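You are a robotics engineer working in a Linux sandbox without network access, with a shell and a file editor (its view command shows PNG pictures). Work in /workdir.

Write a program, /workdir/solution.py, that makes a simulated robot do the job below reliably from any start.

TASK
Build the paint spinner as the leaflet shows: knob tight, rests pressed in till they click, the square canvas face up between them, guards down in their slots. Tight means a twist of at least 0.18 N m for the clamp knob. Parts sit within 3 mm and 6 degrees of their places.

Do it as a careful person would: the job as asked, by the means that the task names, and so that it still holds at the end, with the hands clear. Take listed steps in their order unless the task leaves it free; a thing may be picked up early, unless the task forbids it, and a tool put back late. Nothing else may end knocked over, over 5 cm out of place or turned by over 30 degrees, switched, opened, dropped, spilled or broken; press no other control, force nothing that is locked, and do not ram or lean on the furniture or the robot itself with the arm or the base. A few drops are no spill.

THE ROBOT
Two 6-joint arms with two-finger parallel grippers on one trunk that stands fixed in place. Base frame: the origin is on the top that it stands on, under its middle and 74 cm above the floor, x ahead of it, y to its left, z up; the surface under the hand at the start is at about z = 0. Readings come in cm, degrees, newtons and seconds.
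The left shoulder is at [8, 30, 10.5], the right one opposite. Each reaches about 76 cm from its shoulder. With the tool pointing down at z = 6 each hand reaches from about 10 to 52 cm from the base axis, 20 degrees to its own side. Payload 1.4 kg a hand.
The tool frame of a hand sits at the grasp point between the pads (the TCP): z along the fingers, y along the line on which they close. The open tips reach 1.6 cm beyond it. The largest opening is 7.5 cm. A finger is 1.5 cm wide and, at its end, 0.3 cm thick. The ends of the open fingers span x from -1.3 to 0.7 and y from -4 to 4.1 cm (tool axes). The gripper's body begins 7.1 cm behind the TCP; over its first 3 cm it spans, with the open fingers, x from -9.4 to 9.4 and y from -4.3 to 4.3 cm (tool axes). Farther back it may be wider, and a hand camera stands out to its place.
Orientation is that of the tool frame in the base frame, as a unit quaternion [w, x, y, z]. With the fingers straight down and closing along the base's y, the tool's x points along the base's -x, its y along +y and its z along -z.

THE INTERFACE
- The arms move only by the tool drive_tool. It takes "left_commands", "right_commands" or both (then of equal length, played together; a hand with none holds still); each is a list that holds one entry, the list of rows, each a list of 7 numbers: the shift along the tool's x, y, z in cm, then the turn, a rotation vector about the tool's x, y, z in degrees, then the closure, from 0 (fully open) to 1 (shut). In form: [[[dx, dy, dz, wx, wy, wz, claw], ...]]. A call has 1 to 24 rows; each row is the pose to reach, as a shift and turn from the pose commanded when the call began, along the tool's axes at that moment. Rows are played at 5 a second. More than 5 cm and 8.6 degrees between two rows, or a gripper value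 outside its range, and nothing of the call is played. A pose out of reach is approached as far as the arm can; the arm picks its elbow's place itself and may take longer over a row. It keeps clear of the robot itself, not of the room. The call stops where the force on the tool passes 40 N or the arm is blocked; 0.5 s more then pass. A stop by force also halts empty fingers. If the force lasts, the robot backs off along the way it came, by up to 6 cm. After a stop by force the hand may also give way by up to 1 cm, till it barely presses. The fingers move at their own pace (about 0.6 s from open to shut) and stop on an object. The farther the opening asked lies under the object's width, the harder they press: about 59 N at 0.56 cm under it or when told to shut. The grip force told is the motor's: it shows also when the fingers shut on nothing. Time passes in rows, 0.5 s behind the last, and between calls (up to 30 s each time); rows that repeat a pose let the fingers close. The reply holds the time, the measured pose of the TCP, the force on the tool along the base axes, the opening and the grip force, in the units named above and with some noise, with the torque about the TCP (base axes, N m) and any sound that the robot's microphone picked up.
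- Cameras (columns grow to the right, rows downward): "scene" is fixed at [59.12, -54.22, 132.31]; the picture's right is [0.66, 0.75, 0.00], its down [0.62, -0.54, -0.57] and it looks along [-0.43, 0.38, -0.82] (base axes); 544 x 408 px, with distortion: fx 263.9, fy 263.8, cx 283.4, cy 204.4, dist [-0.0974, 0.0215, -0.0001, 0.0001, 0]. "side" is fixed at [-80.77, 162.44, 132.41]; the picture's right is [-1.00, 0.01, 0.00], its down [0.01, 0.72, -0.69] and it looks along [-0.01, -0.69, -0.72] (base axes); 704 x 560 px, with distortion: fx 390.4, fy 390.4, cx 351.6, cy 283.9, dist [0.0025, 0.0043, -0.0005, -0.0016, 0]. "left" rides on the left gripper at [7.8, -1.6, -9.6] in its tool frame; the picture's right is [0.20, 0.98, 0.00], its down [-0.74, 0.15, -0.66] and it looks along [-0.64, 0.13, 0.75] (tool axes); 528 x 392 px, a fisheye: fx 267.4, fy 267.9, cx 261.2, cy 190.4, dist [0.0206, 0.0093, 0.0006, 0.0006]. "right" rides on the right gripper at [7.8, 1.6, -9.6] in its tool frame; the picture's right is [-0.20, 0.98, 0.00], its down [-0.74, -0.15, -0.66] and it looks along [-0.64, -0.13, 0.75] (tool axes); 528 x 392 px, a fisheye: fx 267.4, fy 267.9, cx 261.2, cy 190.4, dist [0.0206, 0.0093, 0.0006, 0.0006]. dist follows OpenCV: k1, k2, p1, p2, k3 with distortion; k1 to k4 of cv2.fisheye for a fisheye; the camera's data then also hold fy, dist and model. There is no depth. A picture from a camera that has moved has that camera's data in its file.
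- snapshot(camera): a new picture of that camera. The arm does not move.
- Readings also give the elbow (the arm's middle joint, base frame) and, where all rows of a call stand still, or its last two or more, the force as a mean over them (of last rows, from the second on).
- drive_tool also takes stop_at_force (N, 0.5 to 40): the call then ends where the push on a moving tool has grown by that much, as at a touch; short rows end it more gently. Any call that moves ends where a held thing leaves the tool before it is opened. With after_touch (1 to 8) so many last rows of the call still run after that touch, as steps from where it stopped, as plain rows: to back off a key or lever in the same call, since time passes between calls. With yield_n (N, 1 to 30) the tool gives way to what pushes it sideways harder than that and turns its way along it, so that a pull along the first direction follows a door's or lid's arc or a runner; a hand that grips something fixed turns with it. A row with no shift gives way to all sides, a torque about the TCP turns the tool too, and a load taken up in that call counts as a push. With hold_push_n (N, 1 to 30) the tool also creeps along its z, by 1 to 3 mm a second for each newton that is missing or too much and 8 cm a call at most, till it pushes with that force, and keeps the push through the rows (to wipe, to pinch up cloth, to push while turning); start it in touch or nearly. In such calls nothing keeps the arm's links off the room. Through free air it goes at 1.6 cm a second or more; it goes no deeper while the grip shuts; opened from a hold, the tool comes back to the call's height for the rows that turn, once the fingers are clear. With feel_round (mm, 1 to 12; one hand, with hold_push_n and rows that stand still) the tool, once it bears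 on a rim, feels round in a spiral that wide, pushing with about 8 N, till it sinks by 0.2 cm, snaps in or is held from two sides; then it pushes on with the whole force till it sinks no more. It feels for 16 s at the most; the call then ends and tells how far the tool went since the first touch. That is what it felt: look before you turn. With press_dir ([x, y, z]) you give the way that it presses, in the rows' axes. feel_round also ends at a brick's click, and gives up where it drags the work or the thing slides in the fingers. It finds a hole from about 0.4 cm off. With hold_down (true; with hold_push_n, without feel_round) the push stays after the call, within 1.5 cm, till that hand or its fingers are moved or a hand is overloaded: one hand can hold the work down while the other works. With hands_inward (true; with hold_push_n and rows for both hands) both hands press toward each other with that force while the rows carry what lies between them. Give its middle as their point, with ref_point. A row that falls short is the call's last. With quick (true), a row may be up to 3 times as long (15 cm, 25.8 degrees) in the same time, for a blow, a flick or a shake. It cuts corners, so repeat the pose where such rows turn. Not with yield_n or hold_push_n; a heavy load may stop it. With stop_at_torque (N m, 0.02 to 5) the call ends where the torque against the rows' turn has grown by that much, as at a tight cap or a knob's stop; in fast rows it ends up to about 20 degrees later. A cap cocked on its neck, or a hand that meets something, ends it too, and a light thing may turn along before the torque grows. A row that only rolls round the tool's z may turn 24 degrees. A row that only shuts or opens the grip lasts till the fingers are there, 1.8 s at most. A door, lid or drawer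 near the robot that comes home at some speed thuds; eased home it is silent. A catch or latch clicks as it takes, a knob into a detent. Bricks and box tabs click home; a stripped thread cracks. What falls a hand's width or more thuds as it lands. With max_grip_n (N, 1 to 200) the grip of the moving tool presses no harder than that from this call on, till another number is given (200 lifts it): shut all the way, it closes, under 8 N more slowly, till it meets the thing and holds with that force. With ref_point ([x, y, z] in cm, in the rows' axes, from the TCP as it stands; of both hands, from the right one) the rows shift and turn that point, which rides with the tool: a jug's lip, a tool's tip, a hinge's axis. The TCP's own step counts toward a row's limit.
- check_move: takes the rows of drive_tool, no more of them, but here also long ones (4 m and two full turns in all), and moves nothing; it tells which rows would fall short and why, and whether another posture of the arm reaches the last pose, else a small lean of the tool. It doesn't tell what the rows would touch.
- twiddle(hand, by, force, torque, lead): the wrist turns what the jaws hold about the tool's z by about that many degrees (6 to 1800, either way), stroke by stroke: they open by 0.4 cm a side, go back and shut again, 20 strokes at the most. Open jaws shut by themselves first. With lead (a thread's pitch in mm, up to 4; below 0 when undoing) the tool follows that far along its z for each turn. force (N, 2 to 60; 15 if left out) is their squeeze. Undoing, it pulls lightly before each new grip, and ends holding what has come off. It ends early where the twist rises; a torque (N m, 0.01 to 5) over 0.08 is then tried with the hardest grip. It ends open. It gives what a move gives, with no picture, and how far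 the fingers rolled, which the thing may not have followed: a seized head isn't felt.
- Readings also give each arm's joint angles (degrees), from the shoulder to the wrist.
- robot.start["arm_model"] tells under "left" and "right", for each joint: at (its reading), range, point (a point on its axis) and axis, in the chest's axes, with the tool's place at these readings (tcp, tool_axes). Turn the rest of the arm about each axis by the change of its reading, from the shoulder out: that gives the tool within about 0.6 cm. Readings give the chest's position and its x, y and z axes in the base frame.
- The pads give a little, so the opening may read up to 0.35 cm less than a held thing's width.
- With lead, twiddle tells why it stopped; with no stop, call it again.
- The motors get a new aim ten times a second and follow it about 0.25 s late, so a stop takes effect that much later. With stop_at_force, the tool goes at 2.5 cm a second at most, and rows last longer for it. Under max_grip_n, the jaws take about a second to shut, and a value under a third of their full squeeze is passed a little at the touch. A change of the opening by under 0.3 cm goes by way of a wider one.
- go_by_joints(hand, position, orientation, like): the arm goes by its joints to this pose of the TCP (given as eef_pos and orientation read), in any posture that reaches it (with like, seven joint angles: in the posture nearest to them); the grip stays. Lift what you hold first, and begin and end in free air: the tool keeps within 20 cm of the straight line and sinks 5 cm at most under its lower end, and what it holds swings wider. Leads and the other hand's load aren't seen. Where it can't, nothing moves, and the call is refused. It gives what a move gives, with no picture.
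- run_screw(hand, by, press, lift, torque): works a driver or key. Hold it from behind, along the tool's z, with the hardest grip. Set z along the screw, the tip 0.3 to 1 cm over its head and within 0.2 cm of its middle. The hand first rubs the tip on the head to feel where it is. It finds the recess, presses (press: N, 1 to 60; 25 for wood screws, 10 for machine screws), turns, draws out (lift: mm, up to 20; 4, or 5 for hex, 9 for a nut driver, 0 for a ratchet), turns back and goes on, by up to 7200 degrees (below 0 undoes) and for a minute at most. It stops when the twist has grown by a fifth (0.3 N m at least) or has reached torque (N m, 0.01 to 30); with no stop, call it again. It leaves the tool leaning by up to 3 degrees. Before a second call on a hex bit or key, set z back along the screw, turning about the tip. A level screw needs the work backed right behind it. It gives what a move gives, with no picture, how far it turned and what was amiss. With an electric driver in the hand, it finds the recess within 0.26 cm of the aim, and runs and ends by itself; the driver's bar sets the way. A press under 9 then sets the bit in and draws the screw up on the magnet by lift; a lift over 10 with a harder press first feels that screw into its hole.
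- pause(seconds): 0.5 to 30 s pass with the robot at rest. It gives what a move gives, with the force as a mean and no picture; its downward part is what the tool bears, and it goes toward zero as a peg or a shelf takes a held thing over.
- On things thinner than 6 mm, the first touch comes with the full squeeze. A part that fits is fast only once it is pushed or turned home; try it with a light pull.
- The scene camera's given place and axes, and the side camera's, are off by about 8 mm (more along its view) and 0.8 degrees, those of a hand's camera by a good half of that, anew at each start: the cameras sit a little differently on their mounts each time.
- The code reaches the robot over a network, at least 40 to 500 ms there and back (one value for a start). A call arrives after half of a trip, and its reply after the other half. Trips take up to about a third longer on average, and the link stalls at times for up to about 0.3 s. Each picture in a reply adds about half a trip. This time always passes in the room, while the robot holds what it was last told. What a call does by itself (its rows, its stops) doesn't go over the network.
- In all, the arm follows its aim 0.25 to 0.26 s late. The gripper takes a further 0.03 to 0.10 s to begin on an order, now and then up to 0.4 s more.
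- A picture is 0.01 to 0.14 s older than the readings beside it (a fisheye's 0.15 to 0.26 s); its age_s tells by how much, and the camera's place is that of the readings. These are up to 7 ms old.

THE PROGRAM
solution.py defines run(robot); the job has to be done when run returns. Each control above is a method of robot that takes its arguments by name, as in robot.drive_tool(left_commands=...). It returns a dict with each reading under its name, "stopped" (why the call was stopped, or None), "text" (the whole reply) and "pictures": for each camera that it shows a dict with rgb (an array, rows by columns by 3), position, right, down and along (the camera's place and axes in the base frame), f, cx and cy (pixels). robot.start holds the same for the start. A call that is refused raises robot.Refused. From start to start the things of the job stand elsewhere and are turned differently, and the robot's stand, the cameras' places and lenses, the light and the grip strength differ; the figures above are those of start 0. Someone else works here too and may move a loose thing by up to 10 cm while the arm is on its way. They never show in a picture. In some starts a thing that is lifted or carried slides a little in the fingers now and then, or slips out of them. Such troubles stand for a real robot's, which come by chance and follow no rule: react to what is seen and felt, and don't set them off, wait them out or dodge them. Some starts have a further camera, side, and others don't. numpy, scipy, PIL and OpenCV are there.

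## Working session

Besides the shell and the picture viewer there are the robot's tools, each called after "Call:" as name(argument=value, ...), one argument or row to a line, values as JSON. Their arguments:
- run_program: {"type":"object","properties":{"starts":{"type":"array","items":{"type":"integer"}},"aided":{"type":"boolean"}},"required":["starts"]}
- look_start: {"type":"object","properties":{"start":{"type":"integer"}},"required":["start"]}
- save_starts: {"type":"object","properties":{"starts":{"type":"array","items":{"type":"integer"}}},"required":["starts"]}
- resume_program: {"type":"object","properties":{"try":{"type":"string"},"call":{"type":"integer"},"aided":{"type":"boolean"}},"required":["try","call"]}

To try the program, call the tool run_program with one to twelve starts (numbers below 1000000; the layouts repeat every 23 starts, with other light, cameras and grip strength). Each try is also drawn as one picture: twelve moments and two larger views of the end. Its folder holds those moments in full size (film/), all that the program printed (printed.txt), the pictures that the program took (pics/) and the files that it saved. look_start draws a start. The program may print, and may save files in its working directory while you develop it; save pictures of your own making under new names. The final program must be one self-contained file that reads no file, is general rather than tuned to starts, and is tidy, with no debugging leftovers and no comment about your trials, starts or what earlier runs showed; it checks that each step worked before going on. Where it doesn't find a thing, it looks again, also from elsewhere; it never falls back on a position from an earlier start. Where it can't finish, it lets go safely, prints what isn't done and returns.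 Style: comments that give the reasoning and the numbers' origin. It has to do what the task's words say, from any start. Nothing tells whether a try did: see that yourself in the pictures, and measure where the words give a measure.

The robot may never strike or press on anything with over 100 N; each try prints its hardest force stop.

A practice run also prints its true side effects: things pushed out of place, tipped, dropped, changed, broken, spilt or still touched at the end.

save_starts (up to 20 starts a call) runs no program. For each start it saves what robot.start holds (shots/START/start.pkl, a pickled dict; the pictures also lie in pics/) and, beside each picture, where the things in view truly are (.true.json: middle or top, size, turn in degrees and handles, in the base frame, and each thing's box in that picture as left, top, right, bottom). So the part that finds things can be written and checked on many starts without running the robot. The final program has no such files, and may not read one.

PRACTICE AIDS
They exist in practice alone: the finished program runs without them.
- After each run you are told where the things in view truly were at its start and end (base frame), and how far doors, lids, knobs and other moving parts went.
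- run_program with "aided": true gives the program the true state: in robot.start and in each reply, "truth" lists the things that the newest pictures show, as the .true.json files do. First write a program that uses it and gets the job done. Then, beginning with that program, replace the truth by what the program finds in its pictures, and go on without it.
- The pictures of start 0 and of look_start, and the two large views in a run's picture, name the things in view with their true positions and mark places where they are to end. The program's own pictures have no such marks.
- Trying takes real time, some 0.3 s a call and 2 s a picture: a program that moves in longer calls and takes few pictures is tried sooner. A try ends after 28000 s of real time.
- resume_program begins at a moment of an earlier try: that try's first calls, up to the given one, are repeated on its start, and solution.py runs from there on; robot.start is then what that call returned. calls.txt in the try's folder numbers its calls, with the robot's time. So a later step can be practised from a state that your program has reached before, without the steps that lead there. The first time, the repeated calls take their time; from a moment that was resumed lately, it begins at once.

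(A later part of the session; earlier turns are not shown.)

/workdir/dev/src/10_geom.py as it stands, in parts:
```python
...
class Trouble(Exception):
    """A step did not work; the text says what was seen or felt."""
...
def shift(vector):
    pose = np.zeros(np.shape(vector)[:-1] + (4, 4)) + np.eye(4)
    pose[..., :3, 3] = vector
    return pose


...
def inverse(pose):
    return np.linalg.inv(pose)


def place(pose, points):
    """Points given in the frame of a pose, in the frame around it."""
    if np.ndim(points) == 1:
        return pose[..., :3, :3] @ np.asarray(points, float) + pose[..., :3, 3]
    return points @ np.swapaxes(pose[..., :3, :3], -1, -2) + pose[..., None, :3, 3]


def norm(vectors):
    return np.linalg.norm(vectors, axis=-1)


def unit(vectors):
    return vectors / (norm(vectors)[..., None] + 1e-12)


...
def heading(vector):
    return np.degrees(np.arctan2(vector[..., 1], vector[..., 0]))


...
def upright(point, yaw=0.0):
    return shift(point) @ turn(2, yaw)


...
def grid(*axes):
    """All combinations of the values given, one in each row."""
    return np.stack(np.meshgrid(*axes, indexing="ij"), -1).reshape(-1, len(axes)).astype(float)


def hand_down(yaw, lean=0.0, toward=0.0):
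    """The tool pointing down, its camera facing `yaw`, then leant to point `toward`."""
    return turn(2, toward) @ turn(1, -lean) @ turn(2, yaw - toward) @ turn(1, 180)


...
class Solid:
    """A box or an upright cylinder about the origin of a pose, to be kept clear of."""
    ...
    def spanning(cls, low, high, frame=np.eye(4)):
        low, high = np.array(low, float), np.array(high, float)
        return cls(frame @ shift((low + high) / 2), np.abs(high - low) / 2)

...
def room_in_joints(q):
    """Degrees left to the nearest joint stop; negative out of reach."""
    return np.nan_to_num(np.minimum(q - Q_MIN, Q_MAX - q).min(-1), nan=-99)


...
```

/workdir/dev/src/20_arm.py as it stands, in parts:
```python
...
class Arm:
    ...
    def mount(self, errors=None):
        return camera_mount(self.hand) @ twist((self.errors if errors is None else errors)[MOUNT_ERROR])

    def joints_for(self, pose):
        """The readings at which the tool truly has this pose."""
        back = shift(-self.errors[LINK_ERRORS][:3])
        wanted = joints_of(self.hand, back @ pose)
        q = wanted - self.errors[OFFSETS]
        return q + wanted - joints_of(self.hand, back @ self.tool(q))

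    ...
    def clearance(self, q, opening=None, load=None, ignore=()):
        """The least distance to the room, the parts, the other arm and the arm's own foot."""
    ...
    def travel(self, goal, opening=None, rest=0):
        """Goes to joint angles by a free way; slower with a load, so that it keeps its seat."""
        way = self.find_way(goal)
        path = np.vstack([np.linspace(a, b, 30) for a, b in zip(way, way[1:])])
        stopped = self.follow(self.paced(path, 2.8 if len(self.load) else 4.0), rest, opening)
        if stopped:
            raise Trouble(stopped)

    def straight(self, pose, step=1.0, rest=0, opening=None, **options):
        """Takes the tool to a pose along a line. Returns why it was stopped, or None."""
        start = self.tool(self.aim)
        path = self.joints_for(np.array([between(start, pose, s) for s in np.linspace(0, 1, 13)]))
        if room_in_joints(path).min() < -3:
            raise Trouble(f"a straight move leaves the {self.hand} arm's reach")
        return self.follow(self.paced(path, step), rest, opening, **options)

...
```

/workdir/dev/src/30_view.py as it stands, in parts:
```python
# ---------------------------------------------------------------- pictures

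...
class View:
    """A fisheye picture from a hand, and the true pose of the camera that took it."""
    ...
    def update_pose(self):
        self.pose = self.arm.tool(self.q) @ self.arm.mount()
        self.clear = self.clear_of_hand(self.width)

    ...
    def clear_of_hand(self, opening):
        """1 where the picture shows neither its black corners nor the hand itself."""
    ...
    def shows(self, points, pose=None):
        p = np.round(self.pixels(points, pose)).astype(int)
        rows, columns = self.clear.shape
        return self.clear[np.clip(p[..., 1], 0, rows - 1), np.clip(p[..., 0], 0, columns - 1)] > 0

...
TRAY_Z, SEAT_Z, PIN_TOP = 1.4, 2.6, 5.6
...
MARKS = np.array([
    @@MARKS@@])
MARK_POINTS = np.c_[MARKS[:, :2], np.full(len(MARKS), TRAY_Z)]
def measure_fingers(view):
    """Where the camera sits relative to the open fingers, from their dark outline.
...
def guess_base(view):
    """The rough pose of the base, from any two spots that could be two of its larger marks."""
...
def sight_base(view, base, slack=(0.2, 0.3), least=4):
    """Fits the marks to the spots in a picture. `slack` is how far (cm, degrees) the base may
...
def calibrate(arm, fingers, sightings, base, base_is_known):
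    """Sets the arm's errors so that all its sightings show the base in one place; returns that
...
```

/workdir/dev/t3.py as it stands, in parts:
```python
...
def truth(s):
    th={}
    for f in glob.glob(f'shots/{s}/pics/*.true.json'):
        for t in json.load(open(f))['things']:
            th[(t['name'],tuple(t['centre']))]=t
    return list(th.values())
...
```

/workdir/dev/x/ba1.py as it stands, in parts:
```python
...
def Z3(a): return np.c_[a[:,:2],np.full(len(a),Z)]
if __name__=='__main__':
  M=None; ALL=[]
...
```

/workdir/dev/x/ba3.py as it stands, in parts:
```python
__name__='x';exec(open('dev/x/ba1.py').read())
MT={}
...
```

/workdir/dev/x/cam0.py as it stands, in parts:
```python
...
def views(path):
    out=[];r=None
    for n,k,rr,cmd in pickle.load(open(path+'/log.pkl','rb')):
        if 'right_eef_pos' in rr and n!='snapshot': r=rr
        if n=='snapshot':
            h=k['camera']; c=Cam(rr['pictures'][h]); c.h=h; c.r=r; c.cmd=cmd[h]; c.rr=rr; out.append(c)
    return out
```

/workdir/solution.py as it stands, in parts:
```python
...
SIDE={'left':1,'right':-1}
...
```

```bash
cd /workdir; python3 - <<'E'
s=open('dev/src/30_view.py').read()
s=s.replace("@@MARKS@@","""(10.89, -3.55, 0.59), (8.64, 2.00, 1.09), (8.76, -1.44, 0.10), (8.15, -4.30, 0.10), (5.71, 7.04, 1.16),
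    (6.42, -5.40, 0.42), (6.53, -2.88, 0.12), (4.56, 0.26, 0.42), (3.87, -1.00, 0.13), (3.04, 5.40, 0.11),
    (3.03, -5.77, 0.12), (2.76, -10.28, 0.41), (0.17, 6.39, 1.05), (-0.82, -5.90, 2.39), (-2.77, 5.01, 0.25),
    (-2.90, -7.02, 0.24), (-4.19, -11.38, 0.42), (-4.83, -9.67, 0.17), (-7.55, -5.13, 0.09),
    (-9.09, 4.50, 0.12), (-11.49, 7.23, 0.52)""")
open('dev/src/30_view.py','w').write(s)
E
cat > dev/src/50_bench.py <<'E'
# ------------------------------------------------------------ looking round

class Bench:
    """What is known of the bench, its walls and the things on it, and how to learn more."""

    def __init__(self, robot):
        self.robot = robot
        # Until the bench has been looked over, all that is lower than the guards counts as
        # taken, and the walls as standing just beyond where the hands start.
        self.solids = {
            "bench": Solid.spanning([-200, -200, -50], [200, 200, 0]),
            "unseen": Solid.spanning([14, -200, 0], [200, 200, 14.5]),
            "camera mast": Solid.spanning([-14, -5.5, 0], [5.5, 5.5, 70]),
            "leaflets": Solid.spanning([53, -200, 0], [200, 200, 200])}
        self.left, self.right = self.arms = [Arm(robot, hand, self.solids) for hand in SIDE]
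        self.left.other, self.right.other = self.right, self.left
        self.set_wall(self.right.tool()[1, 3] - 9)
        self.views, self.base, self.fingers = [], None, {}
        self.sightings = {arm: [] for arm in self.arms}
        self.rng = np.random.default_rng(1)

    def set_wall(self, y):
        self.wall_y = y
        self.solids["side wall"] = Solid.spanning([-200, -300, 0], [200, y, 200])

    def look(self, arm):
        self.views.append(arm.look())
        return self.views[-1]

    def raise_hands(self):
        """Straight up first, since a hand may start between two guards. The wrist's stop
        allows that height only with the tool leaning outward."""
        for arm in self.arms:
            tool = arm.tool()
            toward = heading(tool[:3, 3] - arm.foot)
            arm.straight(shift([*tool[:2, 3], 21]) @ hand_down(heading(-tool[:3, 0]), 24, toward), 1.5)
            arm.travel(self.parking(arm))

    @staticmethod
    def parking(arm):
        """Folded up over its own shoulder, clear of the bench and of the other arm."""
        return np.array([20 if arm.hand == "left" else 0, -38, 80, 80, 0, 0.0])

    def measure_hand(self, arm):
        for lean in (0, -25, 25):
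            if lean:
                arm.travel(self.parking(arm) + [0, 0, 0, -15, 0, lean])
            self.fingers[arm] = measure_fingers(self.look(arm))
            if self.fingers[arm]:
                arm.errors[MOUNT_ERROR] = self.fingers[arm][0]
                return
        raise Trouble(f"the {arm.hand} camera does not show its fingers")

    def viewpoints(self, arm, count=5000):
        """Random postures that are well clear of everything and look down, with their cameras."""
        q = self.rng.uniform([-100, -35, 25, 35, -50, -114], [100, 55, 125, 86, 50, 114], (count, 6))
        cameras = arm.tool(q) @ arm.mount()
        good = place(cameras, [0, -0.4, 0.9])[:, 2] - cameras[:, 2, 3] < -0.65
        q, cameras = q[good], cameras[good]
        good = arm.clearance(q, 0.5) > 2.5
        return q[good], cameras[good]

    @staticmethod
    def sharpness(view, cameras, points):
        """Pixels to the cm on level ground, in the foreshortened direction; 0 where not shown."""
        sight = cameras[..., None, :3, 3] - points
        return view.shows(points, cameras) * view.focal[0] * sight[..., 2] / norm(sight) ** 2

    def look_over(self, arm, points, wanted):
        """Takes the picture that best covers `points`, each weighed by `wanted`."""
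        q, cameras = self.viewpoints(arm)
        sharp = self.sharpness(self.narrow_view[arm], cameras, points)
        gain = np.clip((sharp - 4) / 3, 0, 1) @ wanted / (1 + np.abs(q - arm.q).max(1) / 300)
        arm.travel(q[gain.argmax()], 0.5, 1)
        return self.look(arm)

    def find_base(self, arm):
        points = grid([32, 38, 44], np.arange(-34, 10, 4), [TRAY_Z])
        wanted = np.ones(len(points))
        for _ in range(8):
            view = self.look_over(arm, points, wanted)
            guess = guess_base(view)
            sighting = guess is not None and sight_base(view, guess, (3, 5), 9)
            if sighting:
                pose = view.pose @ sighting.seen
                self.sightings[arm].append(sighting)
                return upright(pose[:3, 3] * [1, 1, 0], heading(pose[:3, 0]))
            wanted[view.shows(points)] *= 0.4
        raise Trouble("the spinner base is not to be seen")

    def calibrate_arm(self, arm):
        """Looks at the base from seven postures, as unlike each other as can be."""
        is_known, sightings = self.base is not None, self.sightings[arm]
        if not is_known:
            self.base = self.find_base(arm)
        taken = [arm.q]
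        for _ in range(14):
            q, cameras = self.viewpoints(arm, 12000)
            good = (self.sharpness(self.narrow_view[arm], cameras, place(self.base, MARK_POINTS)) - 3).clip(0, 3).sum(1)
            q = q[good >= min(0.85 * good.max(), np.sort(good)[-25])]
            unlike = norm((q[:, None] - taken) * [2, 1, 1, 1.5, 1.5, 0.7]).min(1)
            taken.append(q[(unlike - 0.15 * np.abs(q - arm.q).max(1)).argmax()])
            arm.travel(taken[-1], 0.5, 3)
            view = self.look(arm)
            guess = self.base if len(sightings) >= 3 else guess_base(view)
            sighting = guess is not None and sight_base(view, guess, (3, 5), 8)
            if sighting:
                sightings.append(sighting)
                self.base = calibrate(arm, self.fingers[arm], sightings, self.base, is_known)
            if len(sightings) == 7:
                break
        if len(sightings) < 4:
            raise Trouble(f"the {arm.hand} camera does not make out the base")
        for view in self.views:
            view.update_pose()

    def get_ready(self):
        self.raise_hands()
        self.narrow_view = {}
        for arm in (self.right, self.left):
            self.measure_hand(arm)
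            self.narrow_view[arm] = View(self.robot.start["pictures"][arm.hand], arm, arm.q)
            self.narrow_view[arm].clear = self.narrow_view[arm].clear_of_hand(0.5)


E
cat > dev/harness.py <<'E'

# ======================= development harness (not in the final program)
import pickle as _pk, time as _tm, traceback as _tb
np.set_printoptions(precision=2, suppress=True, linewidth=170)
class Rec:
    def __init__(s, robot):
        s._r = robot; s.start = robot.start; s.Refused = robot.Refused; s.log = []; s.truth = {}; s.time = 0; s.n = 0; s.last_truth = []; s.real = {}
        s._note('start', {}, robot.start)
    def _note(s, n, k, r):
        s.time = r.get('time', s.time)
        if r.get('truth') and (n in ('start', 'snapshot')):
            s.last_truth = r['truth']
            for t in r['truth']:
                L = s.truth.setdefault(t['name'], [])
                L[:] = [u for u in L if norm(np.subtract(u['centre'], t['centre'])) > 1.5] + [t]
        c = dict(r); c['pictures'] = {h: dict(p, rgb=cv2.imencode('.png', p['rgb'])[1]) for h, p in r.get('pictures', {}).items()}
        s.log.append((n, k, c))
    def __getattr__(s, n):
        def f(**k):
            t = _tm.time(); s.n += 1
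            try: r = getattr(s._r, n)(**k)
            except s._r.Refused as e:
                s.log.append((n, k, {'refused': str(e)})); raise
            s.real[n] = s.real.get(n, 0) + _tm.time() - t
            s._note(n, k, r)
            if r.get('stopped'): note('stopped:', r['stopped'][:150])
            for l in r.get('text', '').split('\n'):
                if n != 'snapshot' and not l.startswith(('time', 'left_', 'right_', 'chest', 'head', 'stopped', 'left joints', 'right joints', 'hardest', 'stops so')): note('text:', l[:300])
            return r
        return f
REC = None
def note(*a): print('[%d %.0fs]' % (REC.n, REC.time) if REC else '', *[round(float(x), 2) if isinstance(x, (float, np.floating)) else x for x in a], file=_NOTES, flush=True)
import sys as _sys
_NOTES = _sys.stdout
_run = run
def run(robot):
    global REC, _NOTES
    live = not hasattr(robot, 'is_replay')
    if live: _NOTES = open('notes.txt', 'w')
    REC = Rec(robot); t = _tm.time(); c = _tm.process_time()
    try: _run(REC)
    except Exception:
        if not live: raise
        print(_tb.format_exc()[-700:]); note(_tb.format_exc())
    note('real', round(_tm.time() - t), 'cpu', round(_tm.process_time() - c), {k: round(v) for k, v in REC.real.items()})
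    if live: _pk.dump(REC.log, open('log.pkl', 'wb'))
E
cat > dev/build.py <<'E'
import glob,sys
src=''.join(open(f).read() for f in sorted(glob.glob('/workdir/dev/src/*.py')))
for f in sys.argv[1:]: src+='\n'+open(f).read()
src+=open('/workdir/dev/harness.py').read()
compile(src,'solution.py','exec'); open('/workdir/solution.py','w').write(src)
E
cat > dev/replay.py <<'E'
import pickle,cv2,sys,numpy as np
class End(BaseException): pass
class Refused(Exception): pass
def dec(r):
    r=dict(r); r['pictures']={h:dict(p,rgb=cv2.imdecode(p['rgb'],1)) for h,p in r.get('pictures',{}).items()}; return r
class Replay:
    is_replay=True; Refused=Refused
    def __init__(s,path,upto=10**9):
        s.log=pickle.load(open(path+'/log.pkl','rb')); s.start=dec(s.log[0][2]); s.i=0; s.upto=upto
    def __getattr__(s,n):
        def f(**k):
            s.i+=1
            if s.i>=len(s.log) or s.i>s.upto: raise End('end of log')
            m,kk,r=s.log[s.i]
            if m!=n: raise End(f'diverged at {s.i}: {m} logged, {n} asked')
            if 'refused' in r: raise Refused(r['refused'])
            return dec(r)
        return f
def replay(path,src=None,upto=10**9,patch=None):
    G={'__name__':'sol'}; f=src or path+'/solution.py'; exec(compile(open(f).read(),f,'exec'),G)
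    if patch: patch(G)
    B=[]; init=G['Bench'].__init__
    def ini(s,*a): B.append(s); init(s,*a)
    G['Bench'].__init__=ini
    try: G['run'](Replay(path,upto))
    except End as e: print(e)
    return G,B[0]
if __name__=='__main__': replay(*sys.argv[1:])
E
cat > dev/x/e4.py <<'E'
def run(robot):
    b=Bench(robot); b.get_ready()
    for a in b.arms: note(a.hand,b.fingers[a][0])
    b.calibrate_arm(b.right); note('base',b.base[:3,3],heading(b.base[:3,0]),b.right.errors[:9],[s.marks for s in b.sightings[b.right]])
    b.set_wall(b.base[1,3]-43)
    pts=grid(np.arange(5,59,3),np.arange(b.wall_y,40,3),[0]); cnt=np.zeros(len(pts))
    for arm,n in ((b.right,10),(b.left,7)):
        if arm is b.left:
            b.right.travel(b.parking(b.right)); b.calibrate_arm(arm); note(arm.errors[:9],[s.marks for s in b.sightings[arm]])
        for i in range(n):
            cnt=sum(np.clip((b.sharpness(v,v.pose,pts)-4)/3,0,1) for v in b.views)
            b.look_over(arm,pts,np.clip(2-cnt,0,2)**2*(1 if arm is b.left else pts[:,1]<0))
            note('cover',(cnt>.9).mean(),(cnt>1.8).mean())
    b.left.travel(b.parking(b.left))
    ns=len(b.views)
    tb=robot.truth['spinner base'][0]; W=b.base@inverse(upright([*tb['centre'][:2],0],tb['yaw']+90))
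    out={'W':W,'truth':robot.truth,'base':b.base,'ns':ns}
    def save():
        out['views']=[dict(rgb=cv2.imencode('.png',v.rgb)[1],pose=v.pose,hand=v.arm.hand,width=v.width,q=v.q,errors=v.arm.errors,tag=getattr(v,'tag',None)) for v in b.views]
        _pk.dump(out,open('views.pkl','wb'))
    save()
    if not CLOSE: return
    del b.solids['unseen']
    for n,L in robot.truth.items():
        for i,t in enumerate(L): b.solids[n+str(i)]=Solid(W@upright(t['centre'],t['yaw']),np.array(t['size'])/2)
    for n in ['ball bearing','brass spacer','spinner hub','black spinner arm','orange spinner arm','clamp knob','canvas rest','square canvas','splash guard']:
        t=robot.truth[n][-1]; c=place(W,np.array(t['centre'])); arm=b.right if c[1]<5 else b.left
        arm.other.travel(b.parking(arm.other))
        prev=[]
        for el in (80,55,40,25):
            N=4000; r=b.rng
            T=hand_down(r.uniform(-180,180,N),r.uniform(0,60,N),r.uniform(-180,180,N)); d=(13 if max(t['size'])<8 else 20)*r.uniform(1,1.5,N)
            C=T@arm.mount(); ray=C[:,:3,:3]@unit(np.array([0,-.38,.92])); T[:,:3,3]=c-ray*d[:,None]-C[:,:3,3]
            q=arm.joints_for(T); ok=room_in_joints(q)>2; q,ray,d=q[ok],ray[ok],d[ok]; ok=arm.clearance(q,.5)>2.5
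            if not ok.any(): continue
            q,ray,d=q[ok],ray[ok],d[ok]
            cost=np.abs(np.degrees(np.arcsin(-ray[:,2]))-el)+3*d+sum(10*ray@p for p in prev); k=cost.argmin(); prev.append(ray[k])
            try: arm.travel(q[k],.5,2)
            except Trouble as e: note(e); continue
            b.look(arm).tag=n
    save()
E
echo "CLOSE=True" > dev/x/close.py; python3 dev/build.py dev/x/e4.py dev/x/close.py
cat > dev/fake.py <<'E'
# kinematic stand-in that only checks that the code runs
import pickle,numpy as np,time
G={};exec(compile(open('solution.py').read(),'solution.py','exec'),G)
class F:
    is_replay=True; Refused=ValueError
    def __init__(s):
        s.start=pickle.load(open('shots/3/start.pkl','rb')); s.r=dict(s.start); s.r['pictures']={};s.r['text']='time'; s.T={}
        for h in G['SIDE']:
            a=G['Arm'](s,h,{}); s.T[h]=G['chain'](h,a.q)[-1]
    def drive_tool(s,**k):
        for h in G['SIDE']:
            if h+'_commands' in k:
                r=np.array(k[h+'_commands'][0][-1]); s.T[h]=s.T[h]@G['twist'](r[:6]); q=G['joints_of'](h,s.T[h]); g=-G['SIDE'][h]
                s.r.update({h+'_joint angles':[g*q[0],q[1],0,q[2],q[3],90+g*q[4],g*q[5]],h+'_eef_pos':s.T[h][:3,3],h+'_grip_width':7.5*(1-r[6])}); print(h,len(k[h+'_commands'][0]),q,round(time.process_time(),1))
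        return dict(s.r)
    def snapshot(s,camera): return {'pictures':{camera:s.start['pictures'][camera]}}
G['run'](F())
E
python3 dev/fake.py 2>&1 | tail -22
```

```text
left 13 [-54.79  -2.66  96.57  78.53 -32.33  86.88] 17.3
left 10 [-75.02   3.65  91.39  72.37 -46.58 100.22] 18.0
left 10 [-68.36 -18.27 114.64  56.59 -27.4   91.72] 18.7
left 20 [-35.19 -13.02 105.07  29.93   7.3   -4.95] 19.4
left 17 [-18.69  -6.71 105.27  41.23  18.54 -77.7 ] 19.4
left 10 [-37.88   0.8   78.73  66.56  15.88 -65.87] 20.1
left 13 [ -42.7    -1.26   96.52   51.67   40.98 -114.09] 20.8
left 18 [ -68.9    23.91   63.41   51.32  -20.53 -111.05] 21.5
left 9 [-59.05   3.89  83.88  58.53 -24.46 -92.78] 22.1
Traceback (most recent call last):
  File "/workdir/dev/fake.py", line 17, in <module>
    G['run'](F())
    ~~~~~~~~^^^^^
  File "solution.py", line 909, in run
    try: _run(REC)
         ~~~~^^^^^
  File "solution.py", line 834, in run
    b.right.travel(b.parking(b.right)); b.calibrate_arm(arm); note(arm.errors[:9],[s.marks for s in b.sightings[arm]])
                                        ~~~~~~~~~~~~~~~^^^^^
  File "solution.py", line 812, in calibrate_arm
    raise Trouble(f"the {arm.hand} camera does not make out the base")
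Trouble: the left camera does not make out the base
```

```bash
cd /workdir && ls && ls dev dev/src dev/x runs && wc -l dev/src/*.py
```

```text
dev
pics
runs
shots
solution.py
start0
dev:
a.png
b.png
ba1.pkl
ba2.pkl
build.py
c.png
fake.py
harness.py
replay.py
src
t1.py
t1.txt
t2.py
t3.py
t4.py
x

dev/src:
10_geom.py
20_arm.py
30_view.py
50_bench.py

dev/x:
ba1.py
ba2.py
ba3.py
ba4.py
ba5.py
ba6.py
ba7.py
cam0.py
close.py
e1.py
e2.py
e3.py
e4.py
fing.py
lib0.py

runs:
003_start3
004_start3
005_start10
005_start3
005_start5
006_start10
  205 dev/src/10_geom.py
  246 dev/src/20_arm.py
  248 dev/src/30_view.py
  125 dev/src/50_bench.py
  824 total
```

```bash
cd /workdir && cat dev/src/10_geom.py dev/src/20_arm.py
```

```text
"""Builds the paint spinner: bearing, spacer, bearing, hub, black arm, orange arm,
knob, four rests, canvas, four guards.

Lengths are in cm, angles in degrees and forces in newtons, in the robot's base frame.
"""
import itertools

import cv2
import numpy as np
from scipy import ndimage
from scipy.optimize import least_squares
from scipy.spatial.transform import Rotation

UP = np.array([0.0, 0.0, 1.0])


class Trouble(Exception):
    """A step did not work; the text says what was seen or felt."""


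# ---------------------------------------------------------------- geometry
# A pose is a 4 x 4 matrix. All helpers take stacks of them as well.

def turn(axis, angle):
    """The pose that turns about coordinate axis 0, 1 or 2."""
    a = np.radians(angle)
    pose = np.zeros(np.shape(a) + (4, 4)) + np.eye(4)
    i, j = (axis + 1) % 3, (axis + 2) % 3
    pose[..., i, i] = pose[..., j, j] = np.cos(a)
    pose[..., j, i] = np.sin(a)
    pose[..., i, j] = -np.sin(a)
    return pose


def shift(vector):
    pose = np.zeros(np.shape(vector)[:-1] + (4, 4)) + np.eye(4)
    pose[..., :3, 3] = vector
    return pose


def twist(six):
    """The pose made of a shift and a rotation vector."""
    pose = shift(six[:3])
    pose[:3, :3] = cv2.Rodrigues(np.radians(six[3:]))[0]
    return pose


def untwist(pose):
    return np.r_[pose[:3, 3], Rotation.from_matrix(pose[:3, :3]).as_rotvec(degrees=True)]


def inverse(pose):
    return np.linalg.inv(pose)


def place(pose, points):
    """Points given in the frame of a pose, in the frame around it."""
    if np.ndim(points) == 1:
        return pose[..., :3, :3] @ np.asarray(points, float) + pose[..., :3, 3]
    return points @ np.swapaxes(pose[..., :3, :3], -1, -2) + pose[..., None, :3, 3]


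def norm(vectors):
    return np.linalg.norm(vectors, axis=-1)


def unit(vectors):
    return vectors / (norm(vectors)[..., None] + 1e-12)


def wrap(angle, period=360):
    return (angle + period / 2) % period - period / 2


def heading(vector):
    return np.degrees(np.arctan2(vector[..., 1], vector[..., 0]))


def tilt(pose):
    """How far the z axis of a pose is from straight up."""
    return np.degrees(np.arccos(np.clip(pose[..., 2, 2], -1, 1)))


def upright(point, yaw=0.0):
    return shift(point) @ turn(2, yaw)


def between(a, b, share):
    return a @ twist(share * untwist(inverse(a) @ b))


def grid(*axes):
    """All combinations of the values given, one in each row."""
    return np.stack(np.meshgrid(*axes, indexing="ij"), -1).reshape(-1, len(axes)).astype(float)


def hand_down(yaw, lean=0.0, toward=0.0):
    """The tool pointing down, its camera facing `yaw`, then leant to point `toward`."""
    return turn(2, toward) @ turn(1, -lean) @ turn(2, yaw - toward) @ turn(1, 180)


def solve(residuals, start, rounds=6):
    """Gauss-Newton steps; returns the solution and its information matrix."""
    x = np.array(start, float)
    for _ in range(rounds):
        r = residuals(x)
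        jac = np.array([residuals(x + 1e-4 * e) - r for e in np.eye(len(x))]).T / 1e-4
        step = np.linalg.lstsq(jac, -r, rcond=None)[0]
        x += step
        if np.abs(step).max() < 2e-3:
            break
    return x, jac.T @ jac


class Solid:
    """A box or an upright cylinder about the origin of a pose, to be kept clear of."""

    def __init__(self, pose, half, is_round=False):
        self.pose, self.half, self.is_round = pose, np.array(half, float), is_round
        self.inward = inverse(pose)

    @classmethod
    def spanning(cls, low, high, frame=np.eye(4)):
        low, high = np.array(low, float), np.array(high, float)
        return cls(frame @ shift((low + high) / 2), np.abs(high - low) / 2)

    def distance(self, points):
        p = place(self.inward, points)
        if self.is_round:
            d = np.stack([np.hypot(p[..., 0], p[..., 1]), np.abs(p[..., 2])], -1) - self.half[1:]
        else:
            d = np.abs(p) - self.half
        return norm(np.maximum(d, 0)) + np.minimum(d.max(-1), 0)

    def hides(self, eye, points):
        a = place(self.inward, eye)
        d = place(self.inward, points) - a + 1e-9
        near, far = (-self.half - a) / d, (self.half - a) / d
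        enter, leave = np.minimum(near, far).max(-1), np.maximum(near, far).min(-1)
        return (enter < leave) & (enter < 1) & (leave > 0)


# -------------------------------------------------------------- kinematics
# The links are those of robot.start["arm_model"], with its idle third joint left out
# and the left arm's mirrored joints counted in the sense of the right arm's.

SIDE = {"left": 1, "right": -1}
LINKS = np.array([[6, 0, 10.5], [2, 0, 0], [0, 0, 26.404], [24.5, 0, 6], [0, 0, -7.4], [0, 0, 0]])
SHOULDER_Y = 30.0
TCP = np.array([4.4, 0, 16.63])
Q_MIN = np.array([-148, -88, 2, -88, -88, -118.0])
Q_MAX = np.array([148, 118, 175, 88, 88, 118.0])


def chain(hand, q, link_errors=0.0):
    """The frames of the six joints and, last, that of the tool."""
    links = LINKS + link_errors
    turns = (turn(2, q[..., 0]), turn(1, q[..., 1]), turn(1, q[..., 2] - 90), turn(1, q[..., 3] - 90),
             turn(0, -q[..., 4]), turn(1, 180) @ turn(2, q[..., 5]))
    frames = [shift([0, SHOULDER_Y * SIDE[hand], 0])]
    for link, joint in zip(links, turns):
        frames.append(frames[-1] @ shift(link) @ joint)
    return frames[1:] + [frames[-1] @ shift(TCP)]


def joints_of(hand, pose):
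    """The elbow-up joint angles that read as this tool pose; NaN out of reach."""
    wrist = place(pose, -TCP) - LINKS[0] - [0, SHOULDER_Y * SIDE[hand], 0]
    swing = heading(wrist)
    local = turn(2, -swing) @ pose
    sideways = np.degrees(np.arcsin(np.clip(-local[..., 1, 2], -1, 1)))
    pitch = np.arctan2(-local[..., 0, 2], -local[..., 2, 2])
    rolled = turn(1, 180) @ turn(0, sideways) @ turn(1, -np.degrees(pitch)) @ local
    out = norm(wrist[..., :2]) - LINKS[1, 0] - LINKS[4, 2] * np.sin(pitch)
    high = wrist[..., 2] - LINKS[4, 2] * np.cos(pitch)
    upper, fore = norm(LINKS[2]), norm(LINKS[3])
    c = (out ** 2 + high ** 2 - upper ** 2 - fore ** 2) / (2 * upper * fore)
    bend = np.arccos(np.where(np.abs(c) <= 1, c, np.nan))
    shoulder = np.degrees(np.arctan2(out, high) - np.arctan2(fore * np.sin(bend), upper + fore * c))
    elbow = np.degrees(bend + np.arctan2(LINKS[3, 2], LINKS[3, 0]))
    return np.stack([swing, shoulder, elbow, np.degrees(pitch) + 180 - shoulder - elbow, sideways,
                     heading(rolled[..., :3, 0])], -1)


def room_in_joints(q):
    """Degrees left to the nearest joint stop; negative out of reach."""
    return np.nan_to_num(np.minimum(q - Q_MIN, Q_MAX - q).min(-1), nan=-99)


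def hand_balls(hand, opening):
    """The hand as balls (x, y, z, radius) in the tool frame: the two wedge-shaped fingers
    (their outline is FINGER_EDGES), the gripper's body, the camera and the wrist motors."""
    balls = []
    for z in (1.42, 0.7, -0.2, -1.2, -2.4, -3.6, -4.9, -6.2):
        r = np.interp(z, [-7, -4.9, -1.2, 1.4], [1.3, 1.2, 0.4, 0.18])
        back = np.interp(z, [-7, 1.4], [-8.2, -0.75])
        for x in np.linspace(back + r, 0.58 - r, int((0.58 - back) / (0.7 + r)) + 1):
            balls += [(x, s * (opening / 2 + r), z, r) for s in (-1, 1)]
    balls += [(x, y, -8.6, 1.6) for x, y in grid([-8, -5.6, -3.2, -0.8], [-2.8, 0, 2.8])]
    y = -1.6 * SIDE[hand]
    balls += [(7.9, y, -9.7, 2.3), (4.6, y / 2, -12.3, 1.5), (1.5, 0, -14, 1.5)]
    balls += [(-4.4, 0, -12, 3.4), (-4.4, 0, -16.6, 4.4)]
    return np.array(balls)


# ------------------------------------------------------------------ an arm

# What is wrong with an arm's readings, as one vector: six joint offsets, a shift of each
# link (the first moves the whole arm) and the shift and turn of the camera on its mount.
# The spreads follow the task's figures: 2 to 6 degrees at the hand, 4 mm at the camera.
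OFFSETS, LINK_ERRORS, MOUNT_ERROR = slice(0, 6), slice(6, 24), slice(24, 30)
ERROR_SPREAD = np.r_[0.4, 0.4, 0.6, 3, 2.5, 3, 0.9, 0.9, 0.25, [0.12] * 15, 0.45, 0.3, 0.45, [0.3] * 3]
# How far each joint trails its command by friction, in the direction that it last went.
FRICTION = np.array([0.1, 0.18, 0.15, 0.42, 0.45, 0.45])
FULL_OPEN = 7.5


def camera_mount(hand):
    """The hand camera in the tool frame, as the task gives it (right, down, along)."""
    s = SIDE[hand]
    pose = shift([7.82, -1.62 * s, -9.6])
    axes = [[0.2029 * s, -0.7388, -0.6427], [0.9792, 0.153 * s, 0.1332 * s], [0, -0.6564, 0.7544]]
    pose[:3, :3] = Rotation.from_matrix(axes).as_matrix()
    return pose


class Arm:
    """Moves one arm by true poses: its readings are corrected by `errors`."""

    def __init__(self, robot, hand, solids):
        self.robot, self.hand, self.solids = robot, hand, solids
        self.other = None
        self.errors = np.zeros(len(ERROR_SPREAD))
        self.foot = LINKS[0] * [1, 0, 0] + [0, SHOULDER_Y * SIDE[hand], 0]
        self.load = np.zeros((0, 4))
        self.opening = FULL_OPEN
        self.take_readings(robot.start)
        self.read_mount = inverse(chain(hand, self.q)[-1]) @ pose_of_picture(robot.start["pictures"][hand])
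        self.command = self.aim = self.q
        self.last_way = np.zeros(6)
        self.droop = np.zeros(6)

    # Readings and model

    def take_readings(self, reply):
        self.reply = reply
        a, s = reply[self.hand + "_joint angles"], -SIDE[self.hand]
        rough = np.array([s * a[0], a[1], a[3], a[4], s * (a[5] - 90), s * a[6]])
        # The angles come rounded to 0.1 degree; the finer position makes up for that.
        tip = np.array(reply[self.hand + "_eef_pos"])
        self.q = solve(lambda q: np.r_[(q - rough) / 0.03, (chain(self.hand, q)[-1][:3, 3] - tip) / 0.01],
                       rough, 1)[0]
        self.width = reply[self.hand + "_grip_width"]
        self.force = np.array(reply.get(self.hand + "_mean force", reply[self.hand + "_wrist_force"]))

    def frames(self, q, errors=None):
        e = self.errors if errors is None else errors
        return chain(self.hand, q + e[OFFSETS], e[LINK_ERRORS].reshape(6, 3))

    def tool(self, q=None):
        return self.frames(self.q if q is None else q)[-1]

    def mount(self, errors=None):
        return camera_mount(self.hand) @ twist((self.errors if errors is None else errors)[MOUNT_ERROR])

    def joints_for(self, pose):
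        """The readings at which the tool truly has this pose."""
        back = shift(-self.errors[LINK_ERRORS][:3])
        wanted = joints_of(self.hand, back @ pose)
        q = wanted - self.errors[OFFSETS]
        return q + wanted - joints_of(self.hand, back @ self.tool(q))

    def jacobian(self, q, point=(0, 0, 0)):
        """How a point of the tool moves, in cm for a degree of each joint."""
        here = place(self.tool(q), np.array(point))
        return (place(self.tool(q + 0.01 * np.eye(6)), np.array(point)) - here).T / 0.01

    # Keeping clear

    def balls(self, q, opening=None, load=None):
        """Centres and radii of balls that cover upper arm and forearm (12), then hand and load."""
        f = self.frames(q)
        held = np.vstack([hand_balls(self.hand, max(self.width, self.opening) if opening is None else opening),
                          self.load if load is None else load])
        upper = np.outer(np.linspace(0.2, 1, 5), LINKS[2])
        fore = np.c_[np.linspace(0, 24.5, 7), np.zeros(7), np.full(7, 6.0)]
        centres = np.concatenate([place(f[1], upper), place(f[2], fore), place(f[6], held[:, :3])], -2)
        return centres, np.r_[4, 3.6, 3.6, 4.2, 5.5, 5.2, 4.6, 3.6, 3.4, 3.4, 3.8, 4.6, held[:, 3]]

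    def clearance(self, q, opening=None, load=None, ignore=()):
        """The least distance to the room, the parts, the other arm and the arm's own foot."""
        centres, radii = self.balls(np.nan_to_num(q), opening, load)
        low, high = centres.reshape(-1, 3).min(0) - 10, centres.reshape(-1, 3).max(0) + 10
        gaps = np.full(centres.shape[:-1], 20.0)
        for name, solid in self.solids.items():
            if not name.startswith(tuple(ignore)) and solid.distance((low + high) / 2) < norm(high - low) / 2:
                gaps = np.minimum(gaps, solid.distance(centres))
        for centre, radius in zip(*self.other.coarse_balls()):
            if np.all((low < centre) & (centre < high)):
                gaps = np.minimum(gaps, norm(centres - centre) - radius)
        hand = centres[..., 11:, :]
        own = Solid(shift(self.foot + 7.5 * UP), [5.5, 5.5, 7.5], True).distance(hand)
        for i in range(4):
            own = np.minimum(own, norm(hand - centres[..., i, None, :]) - radii[i] - 0.5)
        gaps[..., 11:] = np.minimum(gaps[..., 11:], own)
        return np.where(room_in_joints(q) > 0.7, (gaps - radii).min(-1), -99)

    def coarse_balls(self):
        """Fewer, larger balls, as an obstacle for the other arm."""
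        centres, radii = self.balls(self.q)
        kept = []
        for i in np.argsort(-radii):
            if all(norm(centres[i] - centres[k]) + radii[i] > max(radii[k], 1.5) + 0.7 for k in kept):
                kept.append(i)
        return centres[kept], np.maximum(radii[kept], 1.5) + 0.7

    def find_way(self, goal, margin=2.5):
        """Corners of a free way in joint space, from two trees grown toward each other.
        Close to either end the way may be as near to things as that end is."""
        ends = np.array([self.aim, goal])
        end_gaps, end_tips = self.clearance(ends) - 0.15, self.tool(ends)[:, :3, 3]
        end_gaps[0] = self.clearance(np.clip(self.aim, Q_MIN + 1, Q_MAX - 1)) - 0.4

        def free(a, b):
            q = np.clip(np.linspace(a, b, int(np.abs(b - a).max() / 2.5) + 3), Q_MIN + 1, Q_MAX - 1)
            away = norm(self.tool(q)[:, None, :3, 3] - end_tips)
            return np.all(self.clearance(q) >= np.minimum(margin, (end_gaps + 0.2 * away).min(1)))

        rng = np.random.default_rng(0)
        trees = [[[ends[0]]], [[ends[1]]]]
        way = list(ends) if free(*ends) else None
        for attempt in range(400):
            if way:
                break
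            via = ends[0] + rng.uniform(-0.1, 1.1) * (ends[1] - ends[0])
            via += rng.normal([0, -8, -4, -10, 0, 0], np.array([5, 8, 8, 12, 10, 15]) * (1 + attempt / 50))
            via = np.clip(via, Q_MIN + 3, Q_MAX - 3)
            found = []
            for tree in trees:
                nearest = min(tree, key=lambda branch: norm(branch[-1] - via))
                for branch in [tree[0]] + [nearest] * (nearest is not tree[0]):
                    if free(branch[-1], via):
                        tree.append(branch + [via])
                        found.append(branch)
                        break
            if len(found) == 2:
                way = found[0] + [via] + found[1][::-1]
        if not way:
            raise Trouble(f"no free way for the {self.hand} arm")
        return way

    # Moving

    def send(self, commands, openings=None, **options):
        """Plays joint commands as rows. Returns why it was stopped, or None."""
        openings = np.broadcast_to(self.opening if openings is None else openings, len(commands))
        # Twenty rows of 8 degrees stay under the half turn that a rotation vector can hold.
        for first in range(0, len(commands), 20):
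            part = np.clip(commands[first:first + 20], Q_MIN + 0.1, Q_MAX - 0.1)
            poses = inverse(chain(self.hand, self.command)[-1]) @ chain(self.hand, part)[-1]
            claws = np.clip(1 - openings[first:first + 20] / FULL_OPEN, 0, 1)
            rows = [[*untwist(pose).tolist(), float(claw)] for pose, claw in zip(poses, claws)]
            self.take_readings(self.robot.drive_tool(**{self.hand + "_commands": [rows]}, **options))
            self.command, self.opening = part[-1], float(openings[first + len(part) - 1])
            if self.reply["stopped"]:
                self.forget_command()
                return self.reply["stopped"]
        return None

    def forget_command(self):
        """After a stop the robot takes the measured pose as the commanded one."""
        self.command = self.aim = self.q
        self.last_way = np.zeros(6)
        self.droop = np.zeros(6)

    def follow(self, path, rest=0, openings=None, **options):
        """Goes through joint angles, leading each joint by its friction so that it keeps up."""
        commands = []
        for q in path:
            self.last_way = np.clip(self.last_way + (q - self.aim) / 0.08, -1, 1)
            self.aim = q
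            commands.append(q + self.droop + FRICTION * self.last_way)
        return self.send(np.array(commands + commands[-1:] * rest), openings, **options)

    def paced(self, path, step):
        """Rows along a finely sampled path, at most `step` cm or 7 degrees each, eased at both ends."""
        poses = chain(self.hand, path)[-1]
        moves = inverse(poses[:-1]) @ poses[1:]
        angles = np.degrees(Rotation.from_matrix(moves[:, :3, :3]).magnitude())
        rows = np.max([norm(moves[:, :3, 3]) / step, angles / min(6.8, 4 * step),
                       np.abs(np.diff(path, axis=0)).max(1) / 10], 0)
        done = np.r_[0, np.cumsum(rows + 1e-9)]
        pace = np.r_[0.35, 0.7, np.ones(max(0, int(np.ceil(done[-1] - 2)))), 0.65, 0.3]
        at = np.cumsum(pace) / pace.sum() * done[-1]
        return np.stack([np.interp(at, done, joint) for joint in path.T], -1)

    def travel(self, goal, opening=None, rest=0):
        """Goes to joint angles by a free way; slower with a load, so that it keeps its seat."""
        way = self.find_way(goal)
        path = np.vstack([np.linspace(a, b, 30) for a, b in zip(way, way[1:])])
        stopped = self.follow(self.paced(path, 2.8 if len(self.load) else 4.0), rest, opening)
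        if stopped:
            raise Trouble(stopped)

    def straight(self, pose, step=1.0, rest=0, opening=None, **options):
        """Takes the tool to a pose along a line. Returns why it was stopped, or None."""
        start = self.tool(self.aim)
        path = self.joints_for(np.array([between(start, pose, s) for s in np.linspace(0, 1, 13)]))
        if room_in_joints(path).min() < -3:
            raise Trouble(f"a straight move leaves the {self.hand} arm's reach")
        return self.follow(self.paced(path, step), rest, opening, **options)

    def settle(self, pose, point=(0, 0, 0), within=0.06, rounds=4):
        """Brings a point of the tool over where it would be at `pose`, going by the readings.
        The three big joints stick and jump on small steps, so the wrist does the last 4 mm."""
        point = np.array(point, float)
        for _ in range(rounds):
            miss = place(pose, point) - place(self.tool(), point)
            if norm(miss[:2]) < within and abs(miss[2]) < 0.3:
                break
            jac, step = self.jacobian(self.q, point), np.zeros(6)
            if norm(miss[:2]) > 0.4 or abs(miss[2]) > 0.3:
                step[:3] = np.linalg.solve(jac[:, :3], miss)
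            else:
                use = jac[:2, 3:5]
                step[3:5] = np.linalg.solve(use.T @ use + 0.004 * np.eye(2), use.T @ miss[:2])
                step[np.abs(step) * norm(jac[:2].T) < 0.03] = 0
            self.accept_position()
            self.follow(np.linspace(self.q, self.q + step, 4)[1:], 2)
        self.accept_position()

    def accept_position(self):
        """In free air, puts what the arm is off its aim down to droop, which later moves make up for."""
        self.droop = np.clip(self.droop + self.aim - self.q, -4, 4)
        self.aim = self.q

    def grip(self, opening, force=200):
        self.send(np.array([self.command] * 2), opening, max_grip_n=force)
        return self.width

    def look(self):
        """A picture from this hand. It is 0.2 s old, about the age of the last readings, so its
        joint angles are taken as the mean of those and the ones that come with it."""
        picture = self.robot.snapshot(camera=self.hand)["pictures"][self.hand]
        q = joints_of(self.hand, pose_of_picture(picture) @ inverse(self.read_mount))
        return self.view_of(picture, (q + self.q) / 2 if np.abs(q - self.q).max() < 0.5 else q)

    def view_of(self, picture, q):
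        return View(picture, self, q)
```

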